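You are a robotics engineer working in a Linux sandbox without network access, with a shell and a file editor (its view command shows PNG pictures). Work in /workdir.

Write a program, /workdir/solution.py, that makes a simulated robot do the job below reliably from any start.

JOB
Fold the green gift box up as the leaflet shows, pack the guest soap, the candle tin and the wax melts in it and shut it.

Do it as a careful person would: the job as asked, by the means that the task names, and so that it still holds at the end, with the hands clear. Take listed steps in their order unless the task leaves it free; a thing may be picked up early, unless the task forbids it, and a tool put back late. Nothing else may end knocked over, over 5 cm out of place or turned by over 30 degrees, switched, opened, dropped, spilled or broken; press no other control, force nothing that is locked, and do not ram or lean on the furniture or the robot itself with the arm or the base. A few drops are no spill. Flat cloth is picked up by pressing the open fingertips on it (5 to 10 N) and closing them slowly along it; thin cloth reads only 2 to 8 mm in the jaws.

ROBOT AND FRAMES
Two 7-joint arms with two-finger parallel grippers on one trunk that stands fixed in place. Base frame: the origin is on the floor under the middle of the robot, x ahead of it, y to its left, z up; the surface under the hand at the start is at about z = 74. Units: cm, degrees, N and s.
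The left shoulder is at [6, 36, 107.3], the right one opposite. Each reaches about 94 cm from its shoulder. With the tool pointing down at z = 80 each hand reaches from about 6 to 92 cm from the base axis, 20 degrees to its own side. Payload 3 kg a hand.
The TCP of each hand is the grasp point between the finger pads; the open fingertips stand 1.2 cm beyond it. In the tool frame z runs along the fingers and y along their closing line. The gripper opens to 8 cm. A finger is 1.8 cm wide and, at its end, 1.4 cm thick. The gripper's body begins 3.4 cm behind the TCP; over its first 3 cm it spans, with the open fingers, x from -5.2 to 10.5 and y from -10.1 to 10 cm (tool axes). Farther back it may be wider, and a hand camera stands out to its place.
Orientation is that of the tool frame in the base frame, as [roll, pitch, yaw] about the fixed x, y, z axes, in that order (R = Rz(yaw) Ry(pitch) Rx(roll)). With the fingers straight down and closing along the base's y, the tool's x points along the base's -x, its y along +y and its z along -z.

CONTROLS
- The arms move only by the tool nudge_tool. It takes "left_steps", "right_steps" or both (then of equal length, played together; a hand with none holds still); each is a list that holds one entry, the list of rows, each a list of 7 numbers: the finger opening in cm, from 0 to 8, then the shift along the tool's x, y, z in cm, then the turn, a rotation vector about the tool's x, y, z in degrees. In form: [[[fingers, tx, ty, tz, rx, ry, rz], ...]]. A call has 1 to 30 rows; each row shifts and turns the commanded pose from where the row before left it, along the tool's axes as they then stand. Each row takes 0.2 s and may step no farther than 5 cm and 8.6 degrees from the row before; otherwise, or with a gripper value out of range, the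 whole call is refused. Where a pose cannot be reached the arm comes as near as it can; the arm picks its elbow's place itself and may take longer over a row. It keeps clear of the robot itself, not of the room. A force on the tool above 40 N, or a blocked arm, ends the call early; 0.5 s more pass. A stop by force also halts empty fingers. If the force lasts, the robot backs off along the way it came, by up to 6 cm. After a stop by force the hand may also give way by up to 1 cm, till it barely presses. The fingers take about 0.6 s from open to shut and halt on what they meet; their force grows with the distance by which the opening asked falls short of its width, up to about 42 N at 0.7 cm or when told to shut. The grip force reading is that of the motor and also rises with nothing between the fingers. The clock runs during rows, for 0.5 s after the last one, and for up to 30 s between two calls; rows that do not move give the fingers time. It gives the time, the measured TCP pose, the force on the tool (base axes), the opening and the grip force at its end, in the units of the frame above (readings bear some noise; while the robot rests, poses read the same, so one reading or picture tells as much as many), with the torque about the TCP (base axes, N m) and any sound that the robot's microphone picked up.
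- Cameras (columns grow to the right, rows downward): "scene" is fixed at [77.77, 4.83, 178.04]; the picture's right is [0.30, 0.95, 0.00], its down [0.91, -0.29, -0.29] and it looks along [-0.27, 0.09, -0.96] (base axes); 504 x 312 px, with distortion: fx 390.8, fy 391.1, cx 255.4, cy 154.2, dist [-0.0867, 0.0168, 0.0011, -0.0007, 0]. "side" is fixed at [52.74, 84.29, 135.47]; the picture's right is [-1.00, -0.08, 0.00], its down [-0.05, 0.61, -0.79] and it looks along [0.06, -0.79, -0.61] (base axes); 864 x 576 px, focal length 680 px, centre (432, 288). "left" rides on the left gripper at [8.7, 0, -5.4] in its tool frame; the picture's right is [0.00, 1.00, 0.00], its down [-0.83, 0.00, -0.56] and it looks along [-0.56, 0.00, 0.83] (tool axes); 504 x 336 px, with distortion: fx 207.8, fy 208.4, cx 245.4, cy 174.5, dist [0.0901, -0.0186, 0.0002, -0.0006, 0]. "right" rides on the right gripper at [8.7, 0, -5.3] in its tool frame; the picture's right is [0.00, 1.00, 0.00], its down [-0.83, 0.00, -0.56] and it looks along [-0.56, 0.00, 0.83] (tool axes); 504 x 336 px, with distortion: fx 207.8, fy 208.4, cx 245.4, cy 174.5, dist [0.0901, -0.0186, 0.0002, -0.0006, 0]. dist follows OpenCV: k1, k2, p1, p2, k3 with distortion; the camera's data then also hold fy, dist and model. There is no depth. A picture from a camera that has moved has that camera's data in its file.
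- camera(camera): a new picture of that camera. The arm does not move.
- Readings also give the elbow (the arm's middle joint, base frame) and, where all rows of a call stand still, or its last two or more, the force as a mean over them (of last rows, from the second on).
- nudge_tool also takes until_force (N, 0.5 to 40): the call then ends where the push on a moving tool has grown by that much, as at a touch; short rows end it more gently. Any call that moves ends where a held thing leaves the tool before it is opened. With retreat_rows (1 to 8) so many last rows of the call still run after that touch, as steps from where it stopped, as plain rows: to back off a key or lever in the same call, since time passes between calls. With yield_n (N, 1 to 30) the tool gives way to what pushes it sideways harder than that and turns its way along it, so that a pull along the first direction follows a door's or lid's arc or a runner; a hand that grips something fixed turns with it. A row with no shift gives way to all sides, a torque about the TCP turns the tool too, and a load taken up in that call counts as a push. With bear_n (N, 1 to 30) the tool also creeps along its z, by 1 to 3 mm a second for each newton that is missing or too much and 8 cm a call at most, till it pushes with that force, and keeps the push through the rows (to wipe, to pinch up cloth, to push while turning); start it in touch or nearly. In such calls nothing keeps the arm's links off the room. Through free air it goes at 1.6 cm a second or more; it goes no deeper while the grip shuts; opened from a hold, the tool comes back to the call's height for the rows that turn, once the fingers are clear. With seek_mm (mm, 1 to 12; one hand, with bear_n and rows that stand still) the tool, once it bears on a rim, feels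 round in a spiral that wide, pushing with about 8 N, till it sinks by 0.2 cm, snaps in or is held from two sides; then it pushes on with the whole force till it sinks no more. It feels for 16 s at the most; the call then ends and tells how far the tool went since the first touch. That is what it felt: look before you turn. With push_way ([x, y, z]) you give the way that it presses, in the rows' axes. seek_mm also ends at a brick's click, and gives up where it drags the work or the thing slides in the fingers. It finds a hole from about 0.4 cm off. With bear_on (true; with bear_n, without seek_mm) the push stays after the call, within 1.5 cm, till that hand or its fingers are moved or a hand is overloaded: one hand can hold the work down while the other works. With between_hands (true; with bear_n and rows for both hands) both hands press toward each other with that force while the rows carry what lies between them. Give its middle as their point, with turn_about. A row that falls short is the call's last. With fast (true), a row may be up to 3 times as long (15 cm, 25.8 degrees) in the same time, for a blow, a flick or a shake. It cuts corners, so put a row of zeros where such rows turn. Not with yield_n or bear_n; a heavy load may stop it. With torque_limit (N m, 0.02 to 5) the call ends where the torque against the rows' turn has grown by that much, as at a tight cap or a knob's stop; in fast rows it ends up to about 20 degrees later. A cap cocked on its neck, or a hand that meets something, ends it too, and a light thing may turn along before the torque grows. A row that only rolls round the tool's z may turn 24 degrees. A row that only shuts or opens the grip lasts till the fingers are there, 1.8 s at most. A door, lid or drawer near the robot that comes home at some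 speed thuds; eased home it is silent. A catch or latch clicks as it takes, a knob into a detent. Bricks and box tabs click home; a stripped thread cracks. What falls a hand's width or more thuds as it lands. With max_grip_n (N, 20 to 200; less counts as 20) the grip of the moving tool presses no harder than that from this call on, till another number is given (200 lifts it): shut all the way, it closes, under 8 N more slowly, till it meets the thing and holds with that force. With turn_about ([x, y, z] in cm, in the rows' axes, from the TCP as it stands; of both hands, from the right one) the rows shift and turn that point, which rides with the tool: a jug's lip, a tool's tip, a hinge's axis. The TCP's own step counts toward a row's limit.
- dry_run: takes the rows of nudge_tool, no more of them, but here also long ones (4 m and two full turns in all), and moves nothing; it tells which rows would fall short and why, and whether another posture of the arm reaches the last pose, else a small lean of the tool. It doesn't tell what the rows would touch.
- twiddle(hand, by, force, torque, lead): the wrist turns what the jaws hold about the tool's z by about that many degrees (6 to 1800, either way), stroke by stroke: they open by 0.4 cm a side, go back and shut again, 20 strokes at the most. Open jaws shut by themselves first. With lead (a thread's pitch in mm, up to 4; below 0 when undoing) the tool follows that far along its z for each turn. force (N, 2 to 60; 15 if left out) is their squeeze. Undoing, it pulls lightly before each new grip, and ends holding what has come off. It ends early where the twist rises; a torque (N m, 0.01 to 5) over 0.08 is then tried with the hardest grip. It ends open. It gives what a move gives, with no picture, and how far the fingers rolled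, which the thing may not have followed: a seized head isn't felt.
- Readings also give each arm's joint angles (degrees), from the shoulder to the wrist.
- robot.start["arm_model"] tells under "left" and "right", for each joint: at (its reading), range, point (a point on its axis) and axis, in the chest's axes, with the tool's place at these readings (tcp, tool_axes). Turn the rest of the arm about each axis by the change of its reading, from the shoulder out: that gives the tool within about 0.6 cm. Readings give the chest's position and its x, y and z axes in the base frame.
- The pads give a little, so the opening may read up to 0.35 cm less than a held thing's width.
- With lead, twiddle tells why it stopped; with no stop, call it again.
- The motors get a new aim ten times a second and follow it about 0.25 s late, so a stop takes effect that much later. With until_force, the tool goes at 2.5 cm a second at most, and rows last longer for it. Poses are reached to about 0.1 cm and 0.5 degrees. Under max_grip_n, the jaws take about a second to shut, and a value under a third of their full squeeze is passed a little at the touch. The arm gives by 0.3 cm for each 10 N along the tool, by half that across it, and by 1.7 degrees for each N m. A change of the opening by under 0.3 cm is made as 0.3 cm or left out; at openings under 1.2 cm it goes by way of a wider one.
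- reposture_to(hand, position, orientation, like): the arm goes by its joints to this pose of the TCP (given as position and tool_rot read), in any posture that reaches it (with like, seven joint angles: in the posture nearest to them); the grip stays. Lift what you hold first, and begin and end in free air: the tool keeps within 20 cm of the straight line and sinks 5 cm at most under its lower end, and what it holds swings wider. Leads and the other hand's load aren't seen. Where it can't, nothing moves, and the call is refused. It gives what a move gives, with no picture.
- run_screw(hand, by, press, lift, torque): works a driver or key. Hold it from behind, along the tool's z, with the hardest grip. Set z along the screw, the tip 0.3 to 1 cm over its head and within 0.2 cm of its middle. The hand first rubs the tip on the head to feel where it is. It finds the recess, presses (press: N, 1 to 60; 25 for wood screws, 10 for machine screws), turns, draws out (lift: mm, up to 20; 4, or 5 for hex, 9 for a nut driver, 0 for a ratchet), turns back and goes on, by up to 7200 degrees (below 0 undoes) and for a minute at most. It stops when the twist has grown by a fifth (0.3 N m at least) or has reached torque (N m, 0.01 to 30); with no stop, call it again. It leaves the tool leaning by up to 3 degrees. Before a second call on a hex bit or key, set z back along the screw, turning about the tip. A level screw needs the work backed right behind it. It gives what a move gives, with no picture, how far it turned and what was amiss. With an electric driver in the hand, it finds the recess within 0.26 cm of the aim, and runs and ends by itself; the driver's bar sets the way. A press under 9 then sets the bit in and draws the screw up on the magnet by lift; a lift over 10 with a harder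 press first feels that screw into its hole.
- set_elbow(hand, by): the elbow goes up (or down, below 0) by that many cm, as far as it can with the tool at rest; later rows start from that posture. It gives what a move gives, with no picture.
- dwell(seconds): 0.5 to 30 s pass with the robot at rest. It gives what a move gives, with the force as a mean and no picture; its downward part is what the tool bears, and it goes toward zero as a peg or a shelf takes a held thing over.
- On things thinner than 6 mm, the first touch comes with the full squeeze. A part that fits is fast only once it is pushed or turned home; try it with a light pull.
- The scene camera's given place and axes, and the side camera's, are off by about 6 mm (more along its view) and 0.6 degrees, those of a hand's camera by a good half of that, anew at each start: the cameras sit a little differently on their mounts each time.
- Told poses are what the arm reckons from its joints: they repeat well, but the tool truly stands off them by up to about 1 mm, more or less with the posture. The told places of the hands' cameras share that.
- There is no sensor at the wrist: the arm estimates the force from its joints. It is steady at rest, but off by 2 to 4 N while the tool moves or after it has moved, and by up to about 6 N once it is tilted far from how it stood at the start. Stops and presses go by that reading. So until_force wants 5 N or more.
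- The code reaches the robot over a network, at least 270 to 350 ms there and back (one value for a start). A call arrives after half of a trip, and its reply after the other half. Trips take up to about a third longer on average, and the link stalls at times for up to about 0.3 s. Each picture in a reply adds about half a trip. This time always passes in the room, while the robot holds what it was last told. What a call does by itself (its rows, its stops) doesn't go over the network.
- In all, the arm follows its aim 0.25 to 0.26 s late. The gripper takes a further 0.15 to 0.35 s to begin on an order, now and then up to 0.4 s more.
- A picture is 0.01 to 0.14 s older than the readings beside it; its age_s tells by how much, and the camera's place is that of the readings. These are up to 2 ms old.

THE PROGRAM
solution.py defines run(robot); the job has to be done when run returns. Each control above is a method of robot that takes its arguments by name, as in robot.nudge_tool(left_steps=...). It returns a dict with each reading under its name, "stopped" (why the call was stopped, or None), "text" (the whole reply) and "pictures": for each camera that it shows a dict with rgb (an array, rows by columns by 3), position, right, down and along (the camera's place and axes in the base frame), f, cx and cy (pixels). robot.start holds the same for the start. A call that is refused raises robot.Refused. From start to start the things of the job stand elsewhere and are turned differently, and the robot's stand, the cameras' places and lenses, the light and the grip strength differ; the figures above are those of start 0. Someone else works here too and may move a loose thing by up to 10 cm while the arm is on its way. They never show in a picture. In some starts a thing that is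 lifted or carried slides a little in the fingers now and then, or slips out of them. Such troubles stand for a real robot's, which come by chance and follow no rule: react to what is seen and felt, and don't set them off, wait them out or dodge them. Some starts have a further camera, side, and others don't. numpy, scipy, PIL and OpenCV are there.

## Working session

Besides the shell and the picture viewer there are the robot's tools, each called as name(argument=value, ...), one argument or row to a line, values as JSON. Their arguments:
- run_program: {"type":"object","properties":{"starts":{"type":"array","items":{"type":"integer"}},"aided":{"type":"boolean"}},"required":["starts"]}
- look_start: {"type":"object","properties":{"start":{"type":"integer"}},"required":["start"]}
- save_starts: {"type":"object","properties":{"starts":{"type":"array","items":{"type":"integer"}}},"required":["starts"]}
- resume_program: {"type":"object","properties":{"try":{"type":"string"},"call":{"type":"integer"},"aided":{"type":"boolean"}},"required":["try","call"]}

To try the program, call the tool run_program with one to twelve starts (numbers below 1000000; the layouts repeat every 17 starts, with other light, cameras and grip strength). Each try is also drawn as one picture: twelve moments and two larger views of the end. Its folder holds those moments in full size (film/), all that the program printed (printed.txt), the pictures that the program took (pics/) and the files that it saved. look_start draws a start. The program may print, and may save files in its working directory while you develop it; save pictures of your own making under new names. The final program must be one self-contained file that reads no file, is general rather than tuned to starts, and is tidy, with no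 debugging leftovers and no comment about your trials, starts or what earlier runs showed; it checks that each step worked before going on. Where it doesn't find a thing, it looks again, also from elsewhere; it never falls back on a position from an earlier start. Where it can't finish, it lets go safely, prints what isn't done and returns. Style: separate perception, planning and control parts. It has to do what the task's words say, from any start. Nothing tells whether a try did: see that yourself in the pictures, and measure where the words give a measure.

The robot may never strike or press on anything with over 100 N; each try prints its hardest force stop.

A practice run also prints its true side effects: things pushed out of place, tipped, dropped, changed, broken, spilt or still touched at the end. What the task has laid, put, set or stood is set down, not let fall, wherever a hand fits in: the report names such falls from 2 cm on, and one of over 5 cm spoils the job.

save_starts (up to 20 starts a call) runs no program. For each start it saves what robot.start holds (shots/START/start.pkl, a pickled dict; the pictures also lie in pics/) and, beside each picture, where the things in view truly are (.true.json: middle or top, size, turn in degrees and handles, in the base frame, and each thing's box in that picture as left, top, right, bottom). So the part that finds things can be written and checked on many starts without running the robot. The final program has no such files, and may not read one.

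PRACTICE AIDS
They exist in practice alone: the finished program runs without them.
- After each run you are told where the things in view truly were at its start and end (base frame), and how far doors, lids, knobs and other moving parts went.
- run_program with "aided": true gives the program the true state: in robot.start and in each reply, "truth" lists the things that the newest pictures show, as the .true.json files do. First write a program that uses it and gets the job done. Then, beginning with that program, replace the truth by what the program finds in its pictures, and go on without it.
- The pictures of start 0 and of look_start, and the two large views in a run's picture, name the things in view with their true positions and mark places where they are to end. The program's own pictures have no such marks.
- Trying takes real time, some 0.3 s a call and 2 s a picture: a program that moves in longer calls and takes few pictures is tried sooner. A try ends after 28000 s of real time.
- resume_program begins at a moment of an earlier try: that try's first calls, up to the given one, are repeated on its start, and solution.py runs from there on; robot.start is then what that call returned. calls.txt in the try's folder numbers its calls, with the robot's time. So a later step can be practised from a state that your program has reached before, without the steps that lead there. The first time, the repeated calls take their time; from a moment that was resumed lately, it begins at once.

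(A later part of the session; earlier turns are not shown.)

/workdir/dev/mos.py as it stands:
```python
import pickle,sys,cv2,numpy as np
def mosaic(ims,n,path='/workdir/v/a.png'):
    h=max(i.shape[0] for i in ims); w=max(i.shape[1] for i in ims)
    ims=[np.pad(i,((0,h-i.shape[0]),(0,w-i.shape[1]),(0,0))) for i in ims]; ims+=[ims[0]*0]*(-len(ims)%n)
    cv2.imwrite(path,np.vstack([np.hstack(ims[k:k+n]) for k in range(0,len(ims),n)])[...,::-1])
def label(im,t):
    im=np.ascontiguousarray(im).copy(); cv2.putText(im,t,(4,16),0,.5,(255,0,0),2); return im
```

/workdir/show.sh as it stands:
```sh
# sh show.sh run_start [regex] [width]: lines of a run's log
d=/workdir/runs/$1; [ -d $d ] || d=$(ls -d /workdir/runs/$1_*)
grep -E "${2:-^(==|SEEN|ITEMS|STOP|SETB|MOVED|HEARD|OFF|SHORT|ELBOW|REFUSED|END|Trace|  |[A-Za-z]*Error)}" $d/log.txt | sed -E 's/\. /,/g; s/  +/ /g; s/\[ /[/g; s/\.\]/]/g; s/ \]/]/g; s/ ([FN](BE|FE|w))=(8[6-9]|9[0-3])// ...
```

```bash
cd /workdir; cat src/6_job.py src/dev_log.py
```

```text
# ---------------------------------------------------------------------------------------------
# The job: looking
# ---------------------------------------------------------------------------------------------

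LOOKING = tool_axes([-sin(10), 0, -cos(10)], -U)


class Eyes:
    """Brings the cameras to where they see well and keeps the scene up to date."""

    def __init__(self, arms, scene):
        self.arms, self.scene = arms, scene
        self.mounts, self.calibrated = {hand: np.zeros(6) for hand in HANDS}, False

    def take(self, *cameras):
        return [Picture(camera, self.arms.picture(camera), self.mounts.get(camera, np.zeros(6))) for camera in cameras]

    def survey(self, first_pictures):
        """Find the blank, the table's edge and the leaflet's stand."""
        scene, cameras = self.scene, ('scene', *HANDS)
        pictures = [Picture(camera, first_pictures[camera]) for camera in cameras]
        for view in [None, (45, 20), (60, 34), (40, 34)]:
            if view:
                self.arms.stand({hand: [Frame(view[0], side * view[1], 0).pose((0, 0, 36), lengthwise(), OPEN)]
                                 for hand, side in HANDS.items()})
                pictures = self.take(*cameras)
            box = fit_box(find_box(Box(60, 5, 0), pictures, 28, range(-180, 180, 6), 2), pictures, (2, 1, 0.6))
            if np.mean(agreement(box, pictures, 1)) > 0.3:
                scene.box = box
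                scene.table_edge = scene.table_edge or find_table_edge(pictures, box)
                scene.leaflet = scene.leaflet or find_leaflet(pictures, box)
                if scene.table_edge and scene.leaflet:
                    return
        raise Unfinished('the box, the leaflet or the edge of the table cannot be seen')

    def calibrate(self):
        """Measure how the hands' cameras sit, from two views of the flat blank by each."""
        pictures = self.look()
        frame = self.facing(self.scene.box)
        self.arms.move({hand: [frame.pose((2 * side, 11 + 19 * side, 20), crosswise(hand), OPEN)]
                        for hand, side in HANDS.items()})
        pictures, mounts = pictures + self.take(*HANDS), dict(self.mounts)
        box = fit_box(self.scene.box, pictures, (2, 1, 0.5, 0.3), mounts)
        log('calibrated %.2f' % np.mean(agreement(box, pictures)), mounts)  #D
        if np.mean(agreement(box, pictures)) < 0.8:
            raise Setback('the two views of the blank disagree')
        self.mounts, self.calibrated, self.scene.box = mounts, True, box

    @staticmethod
    def facing(box):
        """The box's frame, as far as the hands can turn with it."""
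        return Frame(*box.origin[:2], np.clip(wrapped(box.yaw), -30, 30))

    def look(self, expected=None):
        """Stand back and see how the box and the items round it lie, given how the box should be."""
        scene = self.scene
        guesses = [expected, scene.box] if expected else [scene.box]
        hinges = [hinge for hinge in PANELS if guesses[0][hinge] != scene.box[hinge] and hinge != 'wall top']
        left = (-2, 32, 27) if guesses[0]['back wall'] > 10 else (-2, 22, 20)
        for shift in [(0, 0), (4, 2), (-4, -2)]:
            frame = self.facing(guesses[0]).offset(*shift)
            stand_back(self.arms, frame, {'left': frame.pose(left, LOOKING, OPEN),
                                          'right': frame.pose((-2, -12, 20), LOOKING, OPEN)})
            pictures = self.take(*HANDS)
            box = follow_box(guesses, pictures, hinges)
            seen(box, pictures)  #D
            if np.mean(agreement(box, pictures, 0.4 if self.calibrated else 1)) > 0.65:
                scene.move_box(box)
                self.note_items(pictures[1], ITEMS)
                return pictures
            found = find_box(box, pictures + self.take('scene'), 24, range(-60, 61, 6), 2)
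            guesses = [guess.at(*found.origin[:2], found.yaw) for guess in guesses]
            hinges = [hinge for hinge in PANELS if hinge in {*hinges, *box.angles} - {'wall top'}]
        raise Unfinished('the box cannot be made out')

    def note_items(self, picture, names):
        """Take note of where a picture shows these items; forget one that it should show and doesn't."""
        items, sightings = self.scene.items, find_items(picture, self.scene.table_edge)
        for name in names:
            if name in sightings:
                items[name] = sightings[name]
            elif name in items and in_view(picture, name, items[name]):
                del items[name]
        seen_items(self.scene, sightings)  #D

    def glance(self, *names):
        """Look with the right hand, from where it is, at these items and at those outside the box."""
        self.note_items(*self.take('right'), [name for name in ITEMS if name in names or not self.scene.inside(name)])

    def search_items(self):
        """Look over the right hand's side of the table until every item has been seen."""
        scene, near = self.scene, self.scene.table_edge + 17
        for x, y, axes in [(near, -22, LOOKING), (66, -26, lengthwise()), (near, -36, LOOKING), (58, -6, lengthwise())]:
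            if len(scene.items) < len(ITEMS):
                aim, view = self.arms.aim['right'], Frame(x, y, 0).pose((0, 0, OVER_ALL), axes, OPEN)
                self.arms.stand({'right': [shifted(aim, (view.p[2] - aim.p[2]) * UP), view]})
                self.glance()


# ---------------------------------------------------------------------------------------------
# The job: its steps
# ---------------------------------------------------------------------------------------------

Fold = namedtuple('Fold', 'what hinges least usual action')

FOLDS = [
    Fold('break the creases of the wings', both('wing'), 9, 18,
         lambda arms, box, again: scoop(arms, wings(arms, box), 24 + 2 * again)),
    Fold('stand the wings up', both('wing'), 85, 90,
         lambda arms, box, again: bend_pair(arms, wings(arms, box), 164 + 2 * again, 85)),
    Fold('break the creases of the sides', both('side'), 9, 18,
         lambda arms, box, again: scoop(arms, sides(arms, box), 24 + 2 * again)),
    Fold('stand the sides up', both('side'), 68, 78,
         lambda arms, box, again: bend_pair(arms, sides(arms, box), 148 + 2 * again, 68)),
    Fold('turn the back ears in', both('back ear'), 72, 88,
         lambda arms, box, again: fold_ears(arms, box, 'left', 'back ear', 72)),
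    Fold('turn the front ears in', both('front ear'), 72, 88,
         lambda arms, box, again: fold_ears(arms, box, 'right', 'front ear', 72)),
    Fold('break the creases of the flap and the inner wall', ['flap', 'inner wall'], 5, 14,
         lambda arms, box, again: scoop(arms, ends(arms, box), 24 + 2 * again)),
    Fold('crease the front wall', ['front wall'], 20, 39,
         lambda arms, box, again: raise_front(arms, box))]


class Job:
    """Does the steps in turn, and repeats each until the cameras show that it has worked."""

    def __init__(self, robot):
        self.robot, self.arms, self.scene = robot, Arms(robot), Scene()
        self.eyes = Eyes(self.arms, self.scene)
        self.shoulder = self.arms.linkage['right'].points[0]

    def do(self):
        self.prepare()
        self.fold()
        self.pack()
        self.shut()

    def not_done(self):
        scene = self.scene
        steps = [('fold the box', scene.box and scene.box.locked and scene.box['back wall'] >= 20),
                 *(('pack the ' + name, scene.packed(name)) for name in ITEMS),
                 ('shut the box', scene.box and self.is_shut())]
        return [step for step, done in steps if not done]

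    def attempt(self, action):
        """Tells whether an action ran to its end; if it didn't, the hands have let go."""
        try:
            action()
            return True
        except (Setback, self.robot.Refused) as setback:
            print('Setback: %s' % setback)
            log('SETBACK ' + str(setback)[:100])  #D
            let_go(self.arms)
            return False

    def repeat(self, what, done, action, expected=lambda: None, tries=3):
        """Act and look, until the step is done; expected gives the box as the action should leave it."""
        for again in range(tries):
            if done():
                return
            stage(self, what, again)  #D
            self.attempt(lambda: action(again))
            if not self.attempt(lambda: self.eyes.look(expected())):
                self.eyes.look(expected())
        if not done():
            raise Unfinished('could not ' + what)

    def prepare(self):
        """Find everything, and slide the blank to where both hands can work on it."""
        scene, eyes = self.scene, self.eyes
        eyes.survey(self.robot.start['pictures'])
        self.repeat('measure how the cameras sit', lambda: eyes.calibrated, lambda _: eyes.calibrate())
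        place = work_place(scene)

        def slide(_):
            self.clear(lambda: lane(scene.box, place))
            drag(self.arms, scene.box, place)

        self.repeat('bring the blank within reach',
                    lambda: scene.box.angles or place.distance(scene.box) < 2 and abs(wrapped(scene.box.yaw - place.yaw)) < 4,
                    slide, lambda: scene.box.at(*place.origin[:2], place.yaw), tries=5)

    def fold(self):
        arms, scene = self.arms, self.scene
        for fold in FOLDS:
            def action(again):
                self.clear(lambda: lane(scene.box, scene.box))
                fold.action(arms, scene.box, again)

            self.repeat(fold.what, lambda: all(scene.box[hinge] >= fold.least for hinge in fold.hinges), action,
                        lambda: scene.box.folded(dict.fromkeys(fold.hinges, fold.usual)))
        self.repeat('lock the front wall', lambda: scene.box.locked, lambda _: lock_front(arms, scene.box),
                    lambda: scene.box.with_tabs_in() if arms.clicks >= 2 else
                    scene.box.folded(dict.fromkeys(['front wall', 'inner wall', *both('side')], 88)))
        self.repeat('crease the back wall', lambda: scene.box['back wall'] >= 20, lambda _: crease_back(arms, scene.box),
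                    lambda: scene.box.folded({'back wall': 33, 'flap': 61}))

    def pack(self):
        self.repeat('pack the box', lambda: all(map(self.scene.packed, ITEMS)), lambda _: self.pack_next(), tries=12)

    def shut(self):
        self.repeat('shut the lid', self.is_shut, lambda _: shut_lid(self.arms, self.scene.box),
                    lambda: self.scene.box.folded({'back wall': 88, 'lid': 92, 'flap': 88}))

    def is_shut(self):
        box = self.scene.box
        return box['back wall'] + box['lid'] >= 174 and box['flap'] > 70

    def clear(self, ground):
        """Move aside the items that lie on some ground, which is given as a function."""
        scene = self.scene

        def park_all(_):
            self.eyes.search_items()
            for name in sorted(in_the_way(scene, ground()), key=self.room, reverse=True):
                if name in scene.items:
                    self.park(name, ground())

        self.repeat('find the items and clear them out of the way',
                    lambda: len(scene.items) == len(ITEMS) and not in_the_way(scene, ground()), park_all, tries=5)

    def room(self, name):
        return plan_grasp(self.scene, name, self.shoulder)[1]

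    def park(self, name, keep_clear):
        self.move_item(name, lambda grasp: plan_parking(self.scene, grasp, keep_clear))

    def pack_next(self):
        """Put the next item in the box, or first move it or its neighbour to where it can be taken."""
        scene = self.scene
        self.eyes.search_items()
        name = next(name for name in ITEMS if not scene.packed(name))
        if name not in scene.items:
            raise Setback('the %s is nowhere to be seen' % name)
        frame, keep_clear = scene.items[name], [Block(scene.box, 12, 16, 9)]
        beside = [other for other, at in scene.items.items()
                  if other != name and at.distance(frame) < 10 and not scene.inside(other)]
        if lean_to_reach(frame, self.shoulder):
            self.park(name, keep_clear)
        elif beside and self.room(name) < 0.4:
            self.park(max(beside + [name], key=self.room), keep_clear)
        else:
            self.move_item(name, lambda grasp: plan_packing(scene, grasp))

    def move_item(self, name, plan_target):
        arms, scene = self.arms, self.scene
        grasp = self.close_in(name)
        target = plan_target(grasp)
        if target is None:
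            raise Setback('there is no room for the %s' % name)
        route = plan_route(scene, grasp, target)
        floor, new_floor = (CARD * within_walls(scene.box, hold.spot) for hold in (grasp, target))
        pick(arms, grasp, floor)
        del scene.items[name]
        try:
            carry(arms, name, route)
            put(arms, target, new_floor)
        except Setback:
            if holds(arms, name):
                carry(arms, name, [arms.aim['right']._replace(p=np.r_[arms.aim['right'].p[:2], route[-1].p[2]])] + route[::-1])
                put(arms, grasp, floor)
            raise
        scene.items[name] = target.spot

    def close_in(self, name):
        """Come down over an item, looking at it on the way; returns the grasp for it."""
        scene = self.scene
        grasp, _ = plan_grasp(scene, name, self.shoulder)
        for z in (16, 8, 8, 8):
            hover(self.arms, grasp, z)
            self.eyes.glance(name)
            if name not in scene.items:
                raise Setback('the %s is no longer there' % name)
            before, (grasp, _) = grasp, plan_grasp(scene, name, self.shoulder, grasp.spot.yaw)
            if z == 8 and grasp.spot.distance(before.spot) < 1 and abs(grasp.spot.yaw - before.spot.yaw) < 16:
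                hover(self.arms, grasp, z)
                return grasp
        raise Setback('the %s does not keep still' % name)


def run(robot):
    job = Job(robot)
    try:
        job.do()
        print('The box is folded, packed and shut.')
    except (Unfinished, Setback, robot.Refused) as trouble:
        print('Stopped: %s. Not done: %s.' % (trouble, ', '.join(job.not_done())))
        log('STOPPED %s' % trouble)  #D


import builtins, pickle, time, traceback
np.set_printoptions(precision=2, suppress=True, linewidth=200)
_f=open('log.txt','w'); _q=open('q.txt','w'); TRUTH={}; DEV={'n':0,'arms':None,'job':None,'pics':[]}
NAMES={'right side':'far side','left side':'near side','lid flap':'flap','right lid wing':'far wing','left lid wing':'near wing','right front ear':'far front ear','left front ear':'near front ear','right back ear':'far back ear','left back ear':'near back ear'}
def _ab(k): return ''.join(w[0] for w in k.split()).upper().replace('FW','Fw' if k=='far wing' else 'FW').replace('NW','Nw')
def _note(r):
    t=r.get('truth')
    if t:
        for x in (t['things'] if isinstance(t,dict) else t):
            k=x['name'].replace('green gift box ',''); TRUTH[NAMES.get(k,k)]=dict(x,n=DEV['n'])
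def true_box():
    b=TRUTH['green gift box']; return Box(b['centre'][0],b['centre'][1],b['yaw'],{k:v['now'] for k,v in TRUTH.items() if 'now' in v and abs(v['now'])>2})
def say(*a): builtins.print(*a,file=_f,flush=True)
def _ang(d): return ' '.join('%s=%.0f'%(_ab(k),v) for k,v in sorted(d.items()) if abs(v)>0.4)
def log(tag,*more):
    a=DEV['arms']
    if 'green gift box' in TRUTH:
        B=true_box(); b=TRUTH['green gift box']
        tail=_ang({k:v['now'] for k,v in TRUTH.items() if 'now' in v and v['n']==DEV['n']})+f" {b['centre'][:2]} {b['yaw']} {b['tilt']}"
    else: B=DEV['job'].scene.box or Frame(0,0,0); tail=''
    say(tag,*more,*[f"{h[0]}{B.local(a.where(h))} F{np.round(B.R.T@a.force(h))} g{a.width(h):.1f}" for h in HANDS],tail,'#%d'%DEV['n'])
def seen(box,pics):
    t=''
    if 'green gift box' in TRUTH:
        T=true_box(); t='err %s %.1f '%((box.origin-T.origin)[:2],box.yaw-T.yaw)+_ang({k:box[k]-v['now'] for k,v in TRUTH.items() if 'now' in v and v['n']>=DEV['n']-2 and abs(box[k]-v['now'])>4})
    say('SEEN %.2f'%np.mean(agreement(box,pics)),box.origin[:2],'%.1f'%box.yaw,'LOCKED'*box.locked,_ang(box.angles),t,'#%d'%DEV['n'])
def seen_items(scene,sightings):
    o=[]
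    for n,f in scene.items.items():
        t=TRUTH.get(n); e='' if not t else ' e%.1f/%.0f'%(np.hypot(*(f.origin-t['centre'])[:2]),0 if ITEMS[n].round else wrapped(f.yaw-t['yaw'],180))
        o.append('%s%s%s %.0f%s'%(n[0],'*'*(n in sightings),scene.box.local(f.origin)[:2] if scene.inside(n) else f.origin[:2],f.yaw,e))
    say('ITEMS',*o,'#%d'%DEV['n'])
def stage(job,what,again):
    say('==',what,again,'#%d'%DEV['n'],'t=%.0f'%job.arms.readings['clock'])
    pickle.dump(dict(mounts=job.eyes.mounts,box=_box(job.scene.box),edge=job.scene.table_edge,leaflet=_fr(job.scene.leaflet),items={n:_fr(f) for n,f in job.scene.items.items()},clicks=job.arms.clicks,grips={h:p.grip for h,p in job.arms.aim.items()}),open('state%d.pkl'%DEV['n'],'wb'))
def _fr(f): return (*map(float,f.origin[:2]),f.yaw)
def _box(b): return (*_fr(b),{k:float(v) for k,v in b.angles.items()},b.locked)
class Spy:
    def __init__(s,robot):
        s._r=robot; s.start=dict(robot.start); s.Refused=robot.Refused; s.elbow=0
        if 'arm_model' not in s.start: s.start.update(MODEL)
        _note(s.start)
    def __getattr__(s,name):
        def call(**k):
            r=getattr(s._r,name)(**k); DEV['n']+=1; old={n:TRUTH[n]['centre'] for n in (*ITEMS,'green gift box') if n in TRUTH}; _note(r)
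            for n,c in old.items():
                d=np.array(TRUTH[n]['centre'])-c
                if np.linalg.norm(d)>2 and min(np.linalg.norm(DEV['arms'].where(h)-c) for h in HANDS)>9: say('MOVED',n,d,'#%d'%DEV['n'])
            if r.get('stopped') and 'as was asked' not in r['stopped']: say('STOP',r['stopped'][:200],'#%d'%DEV['n'])
            if r.get('heard'): say('HEARD',r['heard'],'#%d'%DEV['n'])
            e=r.get('right_elbow')
            if e: _q.write('%d %s %s %s\n'%(DEV['n'],name,*['%s e%s p%s'%(np.round(r[h+'_joint angles']).astype(int).tolist(),np.round(r[h+'_elbow']).astype(int).tolist(),np.round(r[h+'_position']).astype(int).tolist()) for h in HANDS])); _q.flush()
            if e and e[1]<-40 and e[1]<s.elbow-2: say('ELBOW',e,'#%d'%DEV['n'])
            if e: s.elbow=e[1]
            if name=='camera': pickle.dump(dict(camera=k['camera'],data=r['pictures'][k['camera']],truth={k:dict(v) for k,v in TRUTH.items()}),open('pic%d.pkl'%DEV['n'],'wb'))
            return r
        return call
_nud=Arms._nudge
def _n(s,paths,options):
    st=_nud(s,paths,options)
    for h in paths:
        if np.linalg.norm(s.pose(h).p-s.aim[h].p)>0.8 and np.linalg.norm(s.force(h))<8: say('OFF',h,s.pose(h).p-s.aim[h].p,np.array(s.joints(h)).round(),'#%d'%DEV['n'])
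    if st and 'out of reach' in st: say('SHORT',st[:200],'#%d'%DEV['n'])
    return st
Arms._nudge=_n
_job=Job.__init__
def _j(s,robot):
    _job(s,robot); DEV['job']=s; DEV['arms']=s.arms
    if STATE:
        c=s.scene; c.box=Box(*STATE['box']); c.table_edge=STATE['edge']; c.leaflet=Frame(*STATE['leaflet']); c.items={n:Frame(*f) for n,f in STATE['items'].items()}
        s.eyes.mounts={h:np.array(m) for h,m in STATE['mounts'].items()}; s.eyes.calibrated=STATE['cal']; s.arms.clicks=STATE['clicks']; s.eyes.survey=lambda *a:None
        for h,g in STATE['grips'].items(): s.arms.aim[h]=s.arms.aim[h]._replace(grip=g)
Job.__init__=_j
_run=run
def run(robot):
    t=time.time()
    try: _run(Spy(robot))
    except Exception: say(traceback.format_exc()); raise
    log('END t=%.0f real=%.0f'%(DEV['arms'].readings['clock'],time.time()-t))
MODEL={'arm_model': {'left': {'at': [26.3, 17.86, 4.78, 101.19, -1.69, 60.98, 31.65], 'range': [[-164.0, 164.0], [-99.0, 99.0], [-164.0, 164.0], [6.0, 174.0], [-164.0, 164.0], [-33.0, 179.0], [-209.0, 119.0]], 'point': [[6.0, 36.0, 0.0], [6.0, 36.0, 0.0], [14.69, 31.71, 30.08], [21.4, 27.62, 27.56], [53.52, 8.1, 16.16], [53.52, 8.1, 16.16], [61.02, 3.48, 5.47]], 'axis': [[0.0, 0.0, -1.0], [0.443, 0.8965, 0.0], [-0.2749, 0.1359, -0.9518], [0.5126, 0.8583, -0.0256], [-0.7446, 0.4591, 0.4846], [0.5249, 0.8511, 0.0002], [-0.0007, 0.0002, 1.0]], 'slides': [False, False, False, False, False, False, False], 'tcp': [61.02, 3.48, -4.53], 'tool_axes': [[-1.0, 0.0003, -0.0007], [0.0003, 1.0, -0.0002], [0.0007, -0.0002, -1.0]]}, 'right': {'at': [-18.23, -11.81, 0.48, 142.41, 0.11, 49.37, -17.89], 'range': [[-164.0, 164.0], [-99.0, 99.0], [-164.0, 164.0], [6.0, 174.0], [-164.0, 164.0], [-33.0, 179.0], [-209.0, 119.0]], 'point': [[6.0, -36.0, 0.0], [6.0, -36.0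, 0.0], [-0.15, -33.98, 30.93], [7.55, -36.44, 32.62], [40.42, -47.0, 13.9], [40.42, -47.0, 13.9], [48.8, -49.7, 3.21]], 'axis': [[0.0, 0.0, 1.0], [0.3128, 0.9498, 0.0], [-0.1945, 0.064, 0.9788], [0.3051, 0.9523, -0.0017], [0.7228, -0.2327, -0.6507], [0.3062, 0.952, -0.0003], [0.0006, -0.0005, -1.0]], 'slides': [False, False, False, False, False, False, False], 'tcp': [48.81, -49.71, -6.79], 'tool_axes': [[-1.0, -0.001, -0.0006], [-0.001, 1.0, -0.0005], [0.0006, -0.0005, -1.0]]}}, 'chest axes': [[1.0, 0.0, 0.0], [0.0, 1.0, 0.0], [0.0, 0.0, 1.0]], 'chest position': [0.0, -0.0, 107.32]}
```

```bash
cd /workdir; ls; ls runs | tail -12; ls dev; cat dev/ed.py; cat dev/t_items.py; cat dev/t_post.py; cat dev/v_pic.py; grep -n "def posture" -A22 src_bak1/4_arms.py
```

```text
__pycache__
brief.sh
build.sh
dev
geo0.py
grid.py
last.sh
ortho.py
pics
runs
shots
show.sh
solution.py
src
src_bak1
start0
v
074_start6
075_start6
076_start6
077_start6
078_start6
079_start6
081_start13
081_start6
081_start8
082_start13
082_start6
082_start8
P.py
S.py
base.py
chroma.py
clear.py
comp.py
e1.py
e2.py
e3.py
e4.py
e5.py
ed.py
guard.py
guard2.py
itemmos.py
kin.py
lay.py
leaf.py
load.py
mos.py
orth17.py
pack.py
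sk.py
t_box.py
t_col.py
t_false.py
t_items.py
t_lay.py
t_plan.py
t_post.py
t_start.py
t_tin.py
v_items.py
v_pic.py
def edit(path, *pairs):
    path='/workdir/src/'+path; s=open(path).read()
    for a,b in zip(pairs[::2],pairs[1::2]):
        assert s.count(a)==1,(path,a,s.count(a))
        s=s.replace(a,b)
    open(path,'w').write(s)
def between(path,a,b,new):
    path='/workdir/src/'+path; s=open(path).read(); i=s.index(a); j=s.index(b,i) if b else len(s)
    open(path,'w').write(s[:i]+new+s[j:])
from P import *
import collections
def cases(pats):
    for pat in pats:
        if pat=='start':
            for i in range(37):
                s=pickle.load(open(f'/workdir/shots/{i}/start.pkl','rb')); yield f's{i}',Picture('right',s['pictures']['right']),{**truth((i+17)%34),**truth(i)},[36,35,30,40,31,35,35,41,45,45,40,39,31,30,35,45,45][i%17]
        else:
            for f in sorted(glob.glob(f'/workdir/runs/{pat}/pic*.pkl')):
                d=pickle.load(open(f,'rb')); run=f.split('/')[3]
                if d['camera']=='right': yield run+':'+f.split('pic')[-1][:-4],Picture('right',d['data']),d['truth'],[36,35,30,40,31,35,35,41,45,45,40,39,31,30,35,45,45][int(run.split('start')[1])%17]
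R=collections.defaultdict(list); t0=time.time(); n=0
for tag,p,th,edge in cases(sys.argv[1:]):
    got=find_items(p,edge); n+=1
    for name in ITEMS:
        if name not in th: continue
        t=th[name]; T=Frame(*t['centre'][:2],t['yaw'])
        if name in got:
            f=got[name]; e=f.distance(T); ey=0 if ITEMS[name].round else abs(wrapped(f.yaw-T.yaw,180)); sc=fit_item(p,name,f).score
            R[name].append((e,ey,sc))
            if e>1 or ey>8: print('BAD',tag,name,'%.1f %.0f %.2f'%(e,ey,sc))
        elif in_view(p,name,T): print('MISS',tag,name,[round(fit_item(p,k,T).score,2) for k in ITEMS])
for k,v in R.items(): v=np.array(v); print(k,len(v),np.median(v,0),np.percentile(v,90,axis=0),'low score',np.percentile(v[:,2],[0,10]))
print((time.time()-t0)/n)
from S import *
exec(open('/workdir/src/dev_log.py').read().split('\nMODEL=')[-1].join(['MODEL=','']))
for X in (41.5,50,60.6):
  b=Frame(X,6,0); print(X)
  for tag,h,at,R in [('look','left',(-2,22,20),LOOKING),('look2','left',(-2,32,27),LOOKING),('wing','left',(8,25.6,0),crosswise('left',24)),('side','left',(9,0,0),crosswise('left',24)),('flap','left',(0,31,0),lengthwise()),('flap','left',(0,31,2),lengthwise(-22)),('flap','left',(0,31,2),lengthwise(22)),('lift','left',(0,18,20),lengthwise(32)),('behind','left',(0,37,5),crosswise('left',32)),('cradle','left',(0,6,5),crosswise('left',25)@turn(UP,-90)),
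     ('look','right',(-2,-12,20),LOOKING),('wing','right',(-8,21,0),crosswise('right',24)),('side','right',(-9,-4,0),crosswise('right',24)),('roll','right',(0,-15,3),lengthwise(22)),('front','right',(0,-14,8),crosswise('right',38))]:
    L=Linkage(MODEL,h); p=b.pose(at,R,8); q=L.posture(p); t,_,pts,_=L.chain(q); print('  ',tag,h,q.round().astype(int),pts[3].round(),'%.1f'%np.linalg.norm(t-p.p))
from P import *
def load(run,n):
    d=pickle.load(open(glob.glob(f'/workdir/runs/{run}/pic{n}.pkl')[0],'rb')); return Picture(d['camera'],d['data']),d['truth']
if __name__=='__main__':
  ims=[]
  for a in sys.argv[1:]:
    run,n=a.split(':'); p,t=load(run,n); ims.append(label(p.data['rgb'][:250],a))
  mosaic(ims,2)
37:    def posture(self, pose, elbow_out):
38-        """Joint angles for a pose with the elbow up and swung out by an angle."""
39-
40-        def miss(joints):
41-            tcp, tool, points, _ = self.chain(joints)
42-            outward = self.side * unit(np.cross(UP, points[4] - points[0]))
43-            elbow = unit(np.cross(np.cross(points[4] - points[0], points[3] - points[0]), points[4] - points[0]))
44-            return np.r_[tcp - pose.p, 20 * (tool - pose.R).ravel(), 5 * (elbow @ outward - sin(elbow_out))]
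45-
46-        x, y, _ = pose.p - self.points[0]
47-        heading = math.degrees(math.atan2(-self.side * y, x))
48-        yaw = (self.side * math.degrees(math.atan2(-pose.R[1, 0], -pose.R[0, 0])) + 250) % 360 - 250
49-        seed = np.clip([heading - 45, 28, 45, 125, 20, 45, heading + yaw], *(self.range + [1, -1]).T)
50-        return least_squares(miss, seed, bounds=self.range.T, max_nfev=25).x
51-
52-    def give(self, joints, wrench):
53-        """Shift (cm) and turn (rad) of the TCP under a force and a torque (N m)."""
54-        tcp, _, points, axes = self.chain(joints)
55-        jacobian = np.vstack([np.cross(axes, tcp - points).T / 100, axes.T])
56-        motion = jacobian @ (jacobian.T @ wrench / self.STIFFNESS)
57-        return 100 * motion[:3], motion[3:]
58-
59-
```

```bash
cd /workdir; sh show.sh 082_start6 | head -120
```

```text
== measure how the cameras sit 0 #0 t=0
SEEN 0.86 [58.06 -5.02] -2.3 err [0.06 -0.02] -0.3 #5
ITEMS g*[44.31 -22.41] 154 e0.3/0 c*[64.51 -36.01] 0 e0.2/0 w*[46.71 -32.71] 110 e0.1/-1 #5
SEEN 0.98 [58.08 -4.91] -2.5 err [0.08 0.09] -0.5 #12
ITEMS g*[44.27 -22.37] 152 e0.3/-2 c*[64.57 -35.97] 0 e0.2/0 w*[46.77 -32.67] 110 e0.1/-1 #12
== bring the blank within reach 0 #12 t=20
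== find the items and clear them out of the way 0 #12 t=20
ITEMS g*[43.97 -22.25] 152 e0.1/-2 c[64.57 -35.97] 0 e0.2/0 w*[46.57 -32.45] 110 e0.2/-1 #15
ITEMS g*[43.93 -22.2] 154 e0.1/0 c[64.57 -35.97] 0 e0.2/0 w*[46.43 -32.4] 110 e0.3/-1 #17
SEEN 0.98 [58.11 -4.9] -2.4 err [0.11 0.1] -0.4 #29
ITEMS c*[64.67 -35.92] 0 e0.3/0 w*[46.77 -32.72] 112 e0.1/1 g*[56.47 -31.32] 154 e0.2/0 #29
OFF left [-0.29 0.32 -0.71] [13, -5, -3,146, 0, 39, 8] #36
OFF left [-0.3 0.27 -0.71] [13, -3, -3,141, 2, 53, 7] #37
SEEN 0.98 [51.22 4.08] -1.5 err [0.12 0.08] -0.5 #40
ITEMS c[64.67 -35.92] 0 e0.3/0 w*[46.85 -32.73] 112 e0.2/1 g*[56.45 -31.33] 156 e0.2/2 #40
== bring the blank within reach 1 #40 t=82
OFF left [-0.34 0.35 -0.73] [26, 29, 3,131, -4, 20, 31] #42
SEEN 0.98 [50.39 5.34] -2.0 err [0.09 0.04] 0.0 #50
ITEMS c[64.67 -35.92] 0 e0.3/0 w*[46.9 -32.72] 114 e0.2/3 g*[56.5 -31.42] 154 e0.3/0 #50
== break the creases of the wings 0 #50 t=100
OFF left [-0.22 0.36 -0.76] [18, 17, -24, 126, 41, 50,-128] #52
SEEN 0.98 [50.86 5.2] -1.2 Fw=18 Nw=17 err [0.06 0.1] -0.2 #73
ITEMS c[64.67 -35.92] 0 e0.3/0 w*[46.87 -32.71] 114 e0.2/3 g*[56.47 -31.41] 154 e0.3/0 #73
== stand the wings up 0 #73 t=141
SEEN 0.89 [51.84 5.14] 0.9 err [0.04 0.14] -0.1 #92
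ITEMS c[64.67 -35.92] 0 e0.3/0 w*[46.89 -32.51] 112 e0.2/1 g*[56.49 -31.31] 154 e0.2/0 #92
== break the creases of the sides 0 #92 t=190
SEEN 0.94 [51.5 4.8] 1.9 FS=14 NS=19 err [0.1 0.1] -0.1 #116
ITEMS c[64.67 -35.92] 0 e0.3/0 w*[46.81 -32.75] 112 e0.2/1 g*[56.41 -31.35] 152 e0.2/-2 #116
== stand the sides up 0 #116 t=234
SEEN 0.92 [51.61 4.81] 4.4 FS=79 Fw=94 NS=75 err [0.21 0.11] -0.6 FFE=6 #133
ITEMS c*[64.65 -36.02] 0 e0.3/0 w[46.81 -32.75] 112 e0.2/1 g*[56.45 -31.32] 152 e0.2/-2 #133
== turn the back ears in 0 #133 t=283
SEEN 0.89 [51.52 4.83] 4.5 FS=76 NS=74 err [0.12 0.13] -0.5 FFE=6 #152
ITEMS c*[64.53 -35.97] 0 e0.2/0 w[46.81 -32.75] 112 e0.2/1 g*[56.43 -31.37] 154 e0.2/0 #152
== turn the front ears in 0 #152 t=329
SEEN 0.87 [51.65 4.75] 4.5 FFE=76 FS=76 NS=76 err [0.05 0.15] -0.5 FFE=-15 #171
ITEMS c*[64.65 -36,] 0 e0.3/0 w*[46.85 -32.7] 116 e0.2/5 g*[56.45 -31.4] 154 e0.2/0 #171
== break the creases of the flap and the inner wall 0 #171 t=376
SEEN 0.86 [51.63 4.76] 4.3 FFE=76 FS=76 F=21 IW=8 NS=76 WT=9 err [0.03 0.16] 0.3 FFE=-15 IW=-12 WT=9 #192
ITEMS c*[64.53 -36.02] 0 e0.3/0 w[46.85 -32.7] 116 e0.2/5 g*[56.43 -31.32] 154 e0.2/0 #192
== crease the front wall 0 #192 t=410
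OFF left [0.02 0.09 -0.87] [13, -5, -1,146, 0, 39, 16] #201
OFF left [0.01 0.03 -0.87] [13, -4, -1,142, 4, 52, 14] #202
SEEN 0.86 [51.67 4.78] 4.3 FFE=76 FS=76 F=20 FW=40 IW=9 NS=76 WT=9 err [0.07 0.18] 0.3 FFE=-15 IW=-13 WT=8 #204
ITEMS c*[64.65 -35.99] 0 e0.3/0 w[46.85 -32.7] 116 e0.2/5 g*[56.35 -31.29] 154 e0.1/0 #204
== lock the front wall 0 #204 t=439
OFF left [0.01 0.09 -0.89] [18, 2, 3,141, 0, 37,-65] #205
STOP stopped in row 4 (right hand): the force on the tool passed its limit at 45 N (the readings are from after the stop); #218
SETBACK stopped in row 4 (right hand): the force on the tool passed its limit at 45 N (the readings are from l[0.1 8.63 4.81] F[-2, 0, 6] g5.3 r[0.08 -6.83 5.14] F[1,1,5]
SEEN 0.80 [51.69 6.57] 4.0 FFE=80 FS=78 F=22 FW=47 IW=3 NS=78 WT=28 err [0.09 0.07] -0.0 FFE=-11 FW=-4 IW=-28 WT=4 #223
ITEMS c*[64.48 -36.01] 0 e0.2/0 w[46.85 -32.7] 116 e0.2/5 g*[56.38 -31.31] 154 e0.1/0 #223
== lock the front wall 1 #223 t=479
STOP stopped in row 2 (right hand): the held thing left the tool; #251
HEARD click, click #256
SEEN 0.79 [52.29 7.1] 4.4 LOCKED F=24 err [0.39 0.1] 0.4 F=4 IW=-10 WT=10 #262
ITEMS c[64.48 -36.01] 0 e0.2/0 w[46.85 -32.7] 116 e0.2/5 g*[56.42 -31.36] 154 e0.2/0 #262
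== crease the back wall 0 #262 t=566
SEEN 0.90 [52.05 7.05] 4.5 LOCKED BW=35 F=62 err [0.25 0.05] 0.5 IW=-11 WT=11 #287
ITEMS c*[64.62 -36.09] 0 e0.4/0 w[46.85 -32.7] 116 e0.2/5 g*[56.42 -31.39] 154 e0.2/0 #287
== pack the box 0 #287 t=639
ITEMS c[64.62 -36.09] 0 e0.4/0 w*[46.59 -32.47] 110 e0.2/-1 g*[56.19 -31.17] 152 e0.1/-2 #291
ITEMS c[64.62 -36.09] 0 e0.4/0 w[46.59 -32.47] 110 e0.2/-1 g*[56.21 -31.05] 154 e0.2/0 #293
SEEN 0.88 [52.07 7.07] 4.5 LOCKED BW=35 F=62 err [0.27 0.07] 0.5 IW=-11 WT=11 #307
ITEMS c*[64.6 -35.95] 0 e0.2/0 w[46.59 -32.47] 110 e0.2/-1 g*[2.39 3.3] 96 e0.6/1 #307
== pack the box 1 #307 t=688
ITEMS c*[64.24 -35.58] 0 e0.3/0 w*[46.64 -32.38] 110 e0.2/-1 g[2.39 3.3] 96 e0.6/1 #311
ITEMS c*[64.43 -35.61] 0 e0.2/0 w*[46.73 -32.31] 108 e0.3/-3 g[2.39 3.3] 96 e0.6/1 #313
SEEN 0.87 [52.08 7.05] 4.5 LOCKED BW=35 F=62 err [0.28 0.05] 0.5 IW=-11 WT=11 #325
ITEMS w[46.73 -32.31] 108 e0.3/-3 g*[2.54 3.21] 98 e0.6/3 #325
== pack the box 2 #325 t=730
ITEMS w*[46.82 -32.66] 110 e0.1/-1 g*[2.54 3.21] 98 e0.6/3 c*[0.5 -3.16] 0 e1.0/0 #328
ELBOW [2.51, -41.31, 139.31] #329
ITEMS w*[46.74 -32.51] 112 e0.1/1 g[2.54 3.21] 98 e0.6/3 c[0.5 -3.16] 0 e1.0/0 #332
ITEMS w*[46.73 -32.37] 112 e0.2/1 g[2.54 3.21] 98 e0.6/3 c[0.5 -3.16] 0 e1.0/0 #334
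SEEN 0.88 [52.09 7.04] 4.5 LOCKED BW=34 F=62 err [0.29 0.04] 0.5 IW=-11 WT=11 #348
ITEMS w*[-3.21 2.55] 4 e0.4/0 #348
== pack the box 3 #348 t=786
ITEMS w*[-3.21 2.55] 4 e0.4/0 #350
ITEMS w[-3.21 2.55] 4 e0.4/0 #352
ITEMS w[-3.21 2.55] 4 e0.4/0 #354
ITEMS w*[-3.21 2.55] 4 e0.4/0 #356
SETBACK the guest soap is nowhere to be seen l[-2.01 31.97 27.08] F[-2, 1, 2] g8.0 r[5.18 -13.36 28.99] F[0,-1,-0] g8.0 F=61 IW=101 L=3 WT=78 [51.8, 7.0] 4.0 0 #356
SEEN 0.88 [52.08 7.06] 4.5 LOCKED BW=35 F=62 err [0.28 0.06] 0.5 IW=-11 WT=11 #360
ITEMS w*[-3.11 2.61] 4 e0.5/0 #360
== pack the box 4 #360 t=802
ITEMS w*[-3.11 2.61] 4 e0.5/0 #362
ITEMS w[-3.11 2.61] 4 e0.5/0 #364
ITEMS w[-3.11 2.61] 4 e0.5/0 #366
ITEMS w*[-3.11 2.61] 4 e0.5/0 #368
SETBACK the guest soap is nowhere to be seen l[-1.96 31.99 27.04] F[-1, 1, 1] g8.0 r[5.2 -13.5 28.94] F[-1, 0, 2] g8.0 F=61 IW=101 L=3 WT=78 [51.8, 7.0] 4.0 0 #368
SEEN 0.87 [52.11 7.05] 4.6 LOCKED BW=35 F=62 err [0.31 0.05] 0.6 IW=-11 WT=11 #372
ITEMS w*[-3.18 2.53] 4 e0.4/0 #372
== pack the box 5 #372 t=820
ITEMS w*[-3.18 2.53] 4 e0.4/0 g*[57.86 16.73] 8 e7.8/-87 #374
ITEMS w[-3.18 2.53] 4 e0.4/0 g[57.86 16.73] 8 e7.8/-87 #376
ITEMS w[-3.18 2.53] 4 e0.4/0 g[57.86 16.73] 8 e7.8/-87 #378
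ITEMS w*[-3.18 2.53] 4 e0.4/0 c*[0.17 -3.58] 0 e0.5/0 #380
SETBACK the guest soap is nowhere to be seen l[-1.97 31.99 27.05] F[0,0, 0] g8.0 r[5.17 -13.44 28.92] F[-1,-1, 0] g8.0 F=61 IW=101 L=3 WT=78 [51.8, 7.0] 4.0 0 #380
SEEN 0.87 [52.11 7.05] 4.6 LOCKED BW=35 F=62 err [0.31 0.05] 0.6 IW=-11 WT=11 #384
ITEMS w*[-3.16 2.62] 4 e0.5/0 #384
== pack the box 6 #384 t=836
ITEMS w*[-3.16 2.62] 4 e0.5/0 #386
ITEMS w[-3.16 2.62] 4 e0.5/0 #388
ITEMS w[-3.16 2.62] 4 e0.5/0 #390
ITEMS w*[-3.16 2.62] 4 e0.5/0 #392
SETBACK the guest soap is nowhere to be seen l[-1.97 31.99 27.05] F[1,0,1] g8.0 r[5.21 -13.54 28.95] F[0, 1,-0] g8.0 F=61 IW=101 L=3 WT=78 [51.8, 7.0] 4.0 0 #392
SEEN 0.88 [52.1 7.04] 4.5 LOCKED BW=34 F=62 err [0.3 0.04] 0.5 IW=-11 WT=11 #397
ITEMS w*[-3.15 2.54] 4 e0.4/0 #397
== pack the box 7 #397 t=856
ITEMS w*[-3.15 2.54] 4 e0.4/0 #399
ITEMS w[-3.15 2.54] 4 e0.4/0 #401
ITEMS w[-3.15 2.54] 4 e0.4/0 #403
ITEMS w*[-3.15 2.54] 4 e0.4/0 #405
SETBACK the guest soap is nowhere to be seen l[-1.98 31.96 27.07] F[0, 1, 0] g8.0 r[5.32 -13.28 28.94] F[1,0, 0] g8.0 F=61 IW=101 L=3 WT=78 [51.8, 7.0] 4.0 0 #405
SEEN 0.89 [52.07 7.06] 4.4 LOCKED BW=35 F=62 err [0.27 0.06] 0.4 IW=-11 WT=11 #409
ITEMS w*[-3.15 2.62] 4 e0.5/0 c*[0.47 -3.68] 0 e0.6/0 #409
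== pack the box 8 #409 t=872
ITEMS w*[-3.15 2.62] 4 e0.5/0 c[0.47 -3.68] 0 e0.6/0 #411
ITEMS w[-3.15 2.62] 4 e0.5/0 c[0.47 -3.68] 0 e0.6/0 #413
```

```bash
cd /workdir/dev; cat P.py; ls ../runs/082_start6/pic*.pkl | sed 's/.*pic//; s/.pkl//' | sort -n | tr '\n' ' '; python3 v_pic.py 082_start6:307 082_start6:325 082_start6:348 082_start6:350 082_start6:356 082_start6:313
```

```text
import sys,time,pickle,json,glob; sys.path.insert(0,'/workdir/dev')
exec(open('/workdir/src/0_head.py').read()+open('/workdir/src/1_perception.py').read())
from mos import mosaic,label
from itemmos import truth
np.set_printoptions(precision=2,suppress=True,linewidth=200)
NAMES={'right side':'far side','left side':'near side','lid flap':'flap','right lid wing':'far wing','left lid wing':'near wing','right front ear':'far front ear','left front ear':'near front ear','right back ear':'far back ear','left back ear':'near back ear'}
def tbox(t):
    b=t['green gift box']; return Box(*b['centre'][:2],b['yaw'],{NAMES.get(k,k):v['now'] for k,v in t.items() if 'now' in v and abs(v['now'])>2})
def draw(box,p,reach=0.4,z=2):
    im=cv2.resize(np.ascontiguousarray(p.data['rgb'][:len(p.red)]),None,fx=z,fy=z,interpolation=cv2.INTER_CUBIC)
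    _,_,pts,out=FINE.edges(box,p); o=edge_offsets(p,pts,out,reach)
    for q,d in zip(p.project(pts),o):
        if not np.isnan(d): cv2.circle(im,tuple(int(v) for v in (q+.5)*z),1,(255,0,0) if np.isinf(d) else (0,255,255) if abs(d)<.15 else (255,255,0),-1)
    return im
def short(b): return ' '.join(''.join(w[0] for w in k.split()).upper()+'=%.0f'%v for k,v in sorted(b.angles.items()))
4 5 7 8 11 12 15 17 28 29 39 40 49 50 72 73 91 92 115 116 132 133 151 152 170 171 191 192 203 204 222 223 261 262 286 287 291 293 306 307 311 313 324 325 328 332 334 347 348 350 352 354 356 359 360 362 364 366 368 371 372 374 376 378 380 383 384 386 388 390 392 396 397 399 401 403 405 408 409 411 413 415 417 420 421 423 425 427 429 432 433 435 437 439 441 444 445 447 449 451 453 456 457 
```

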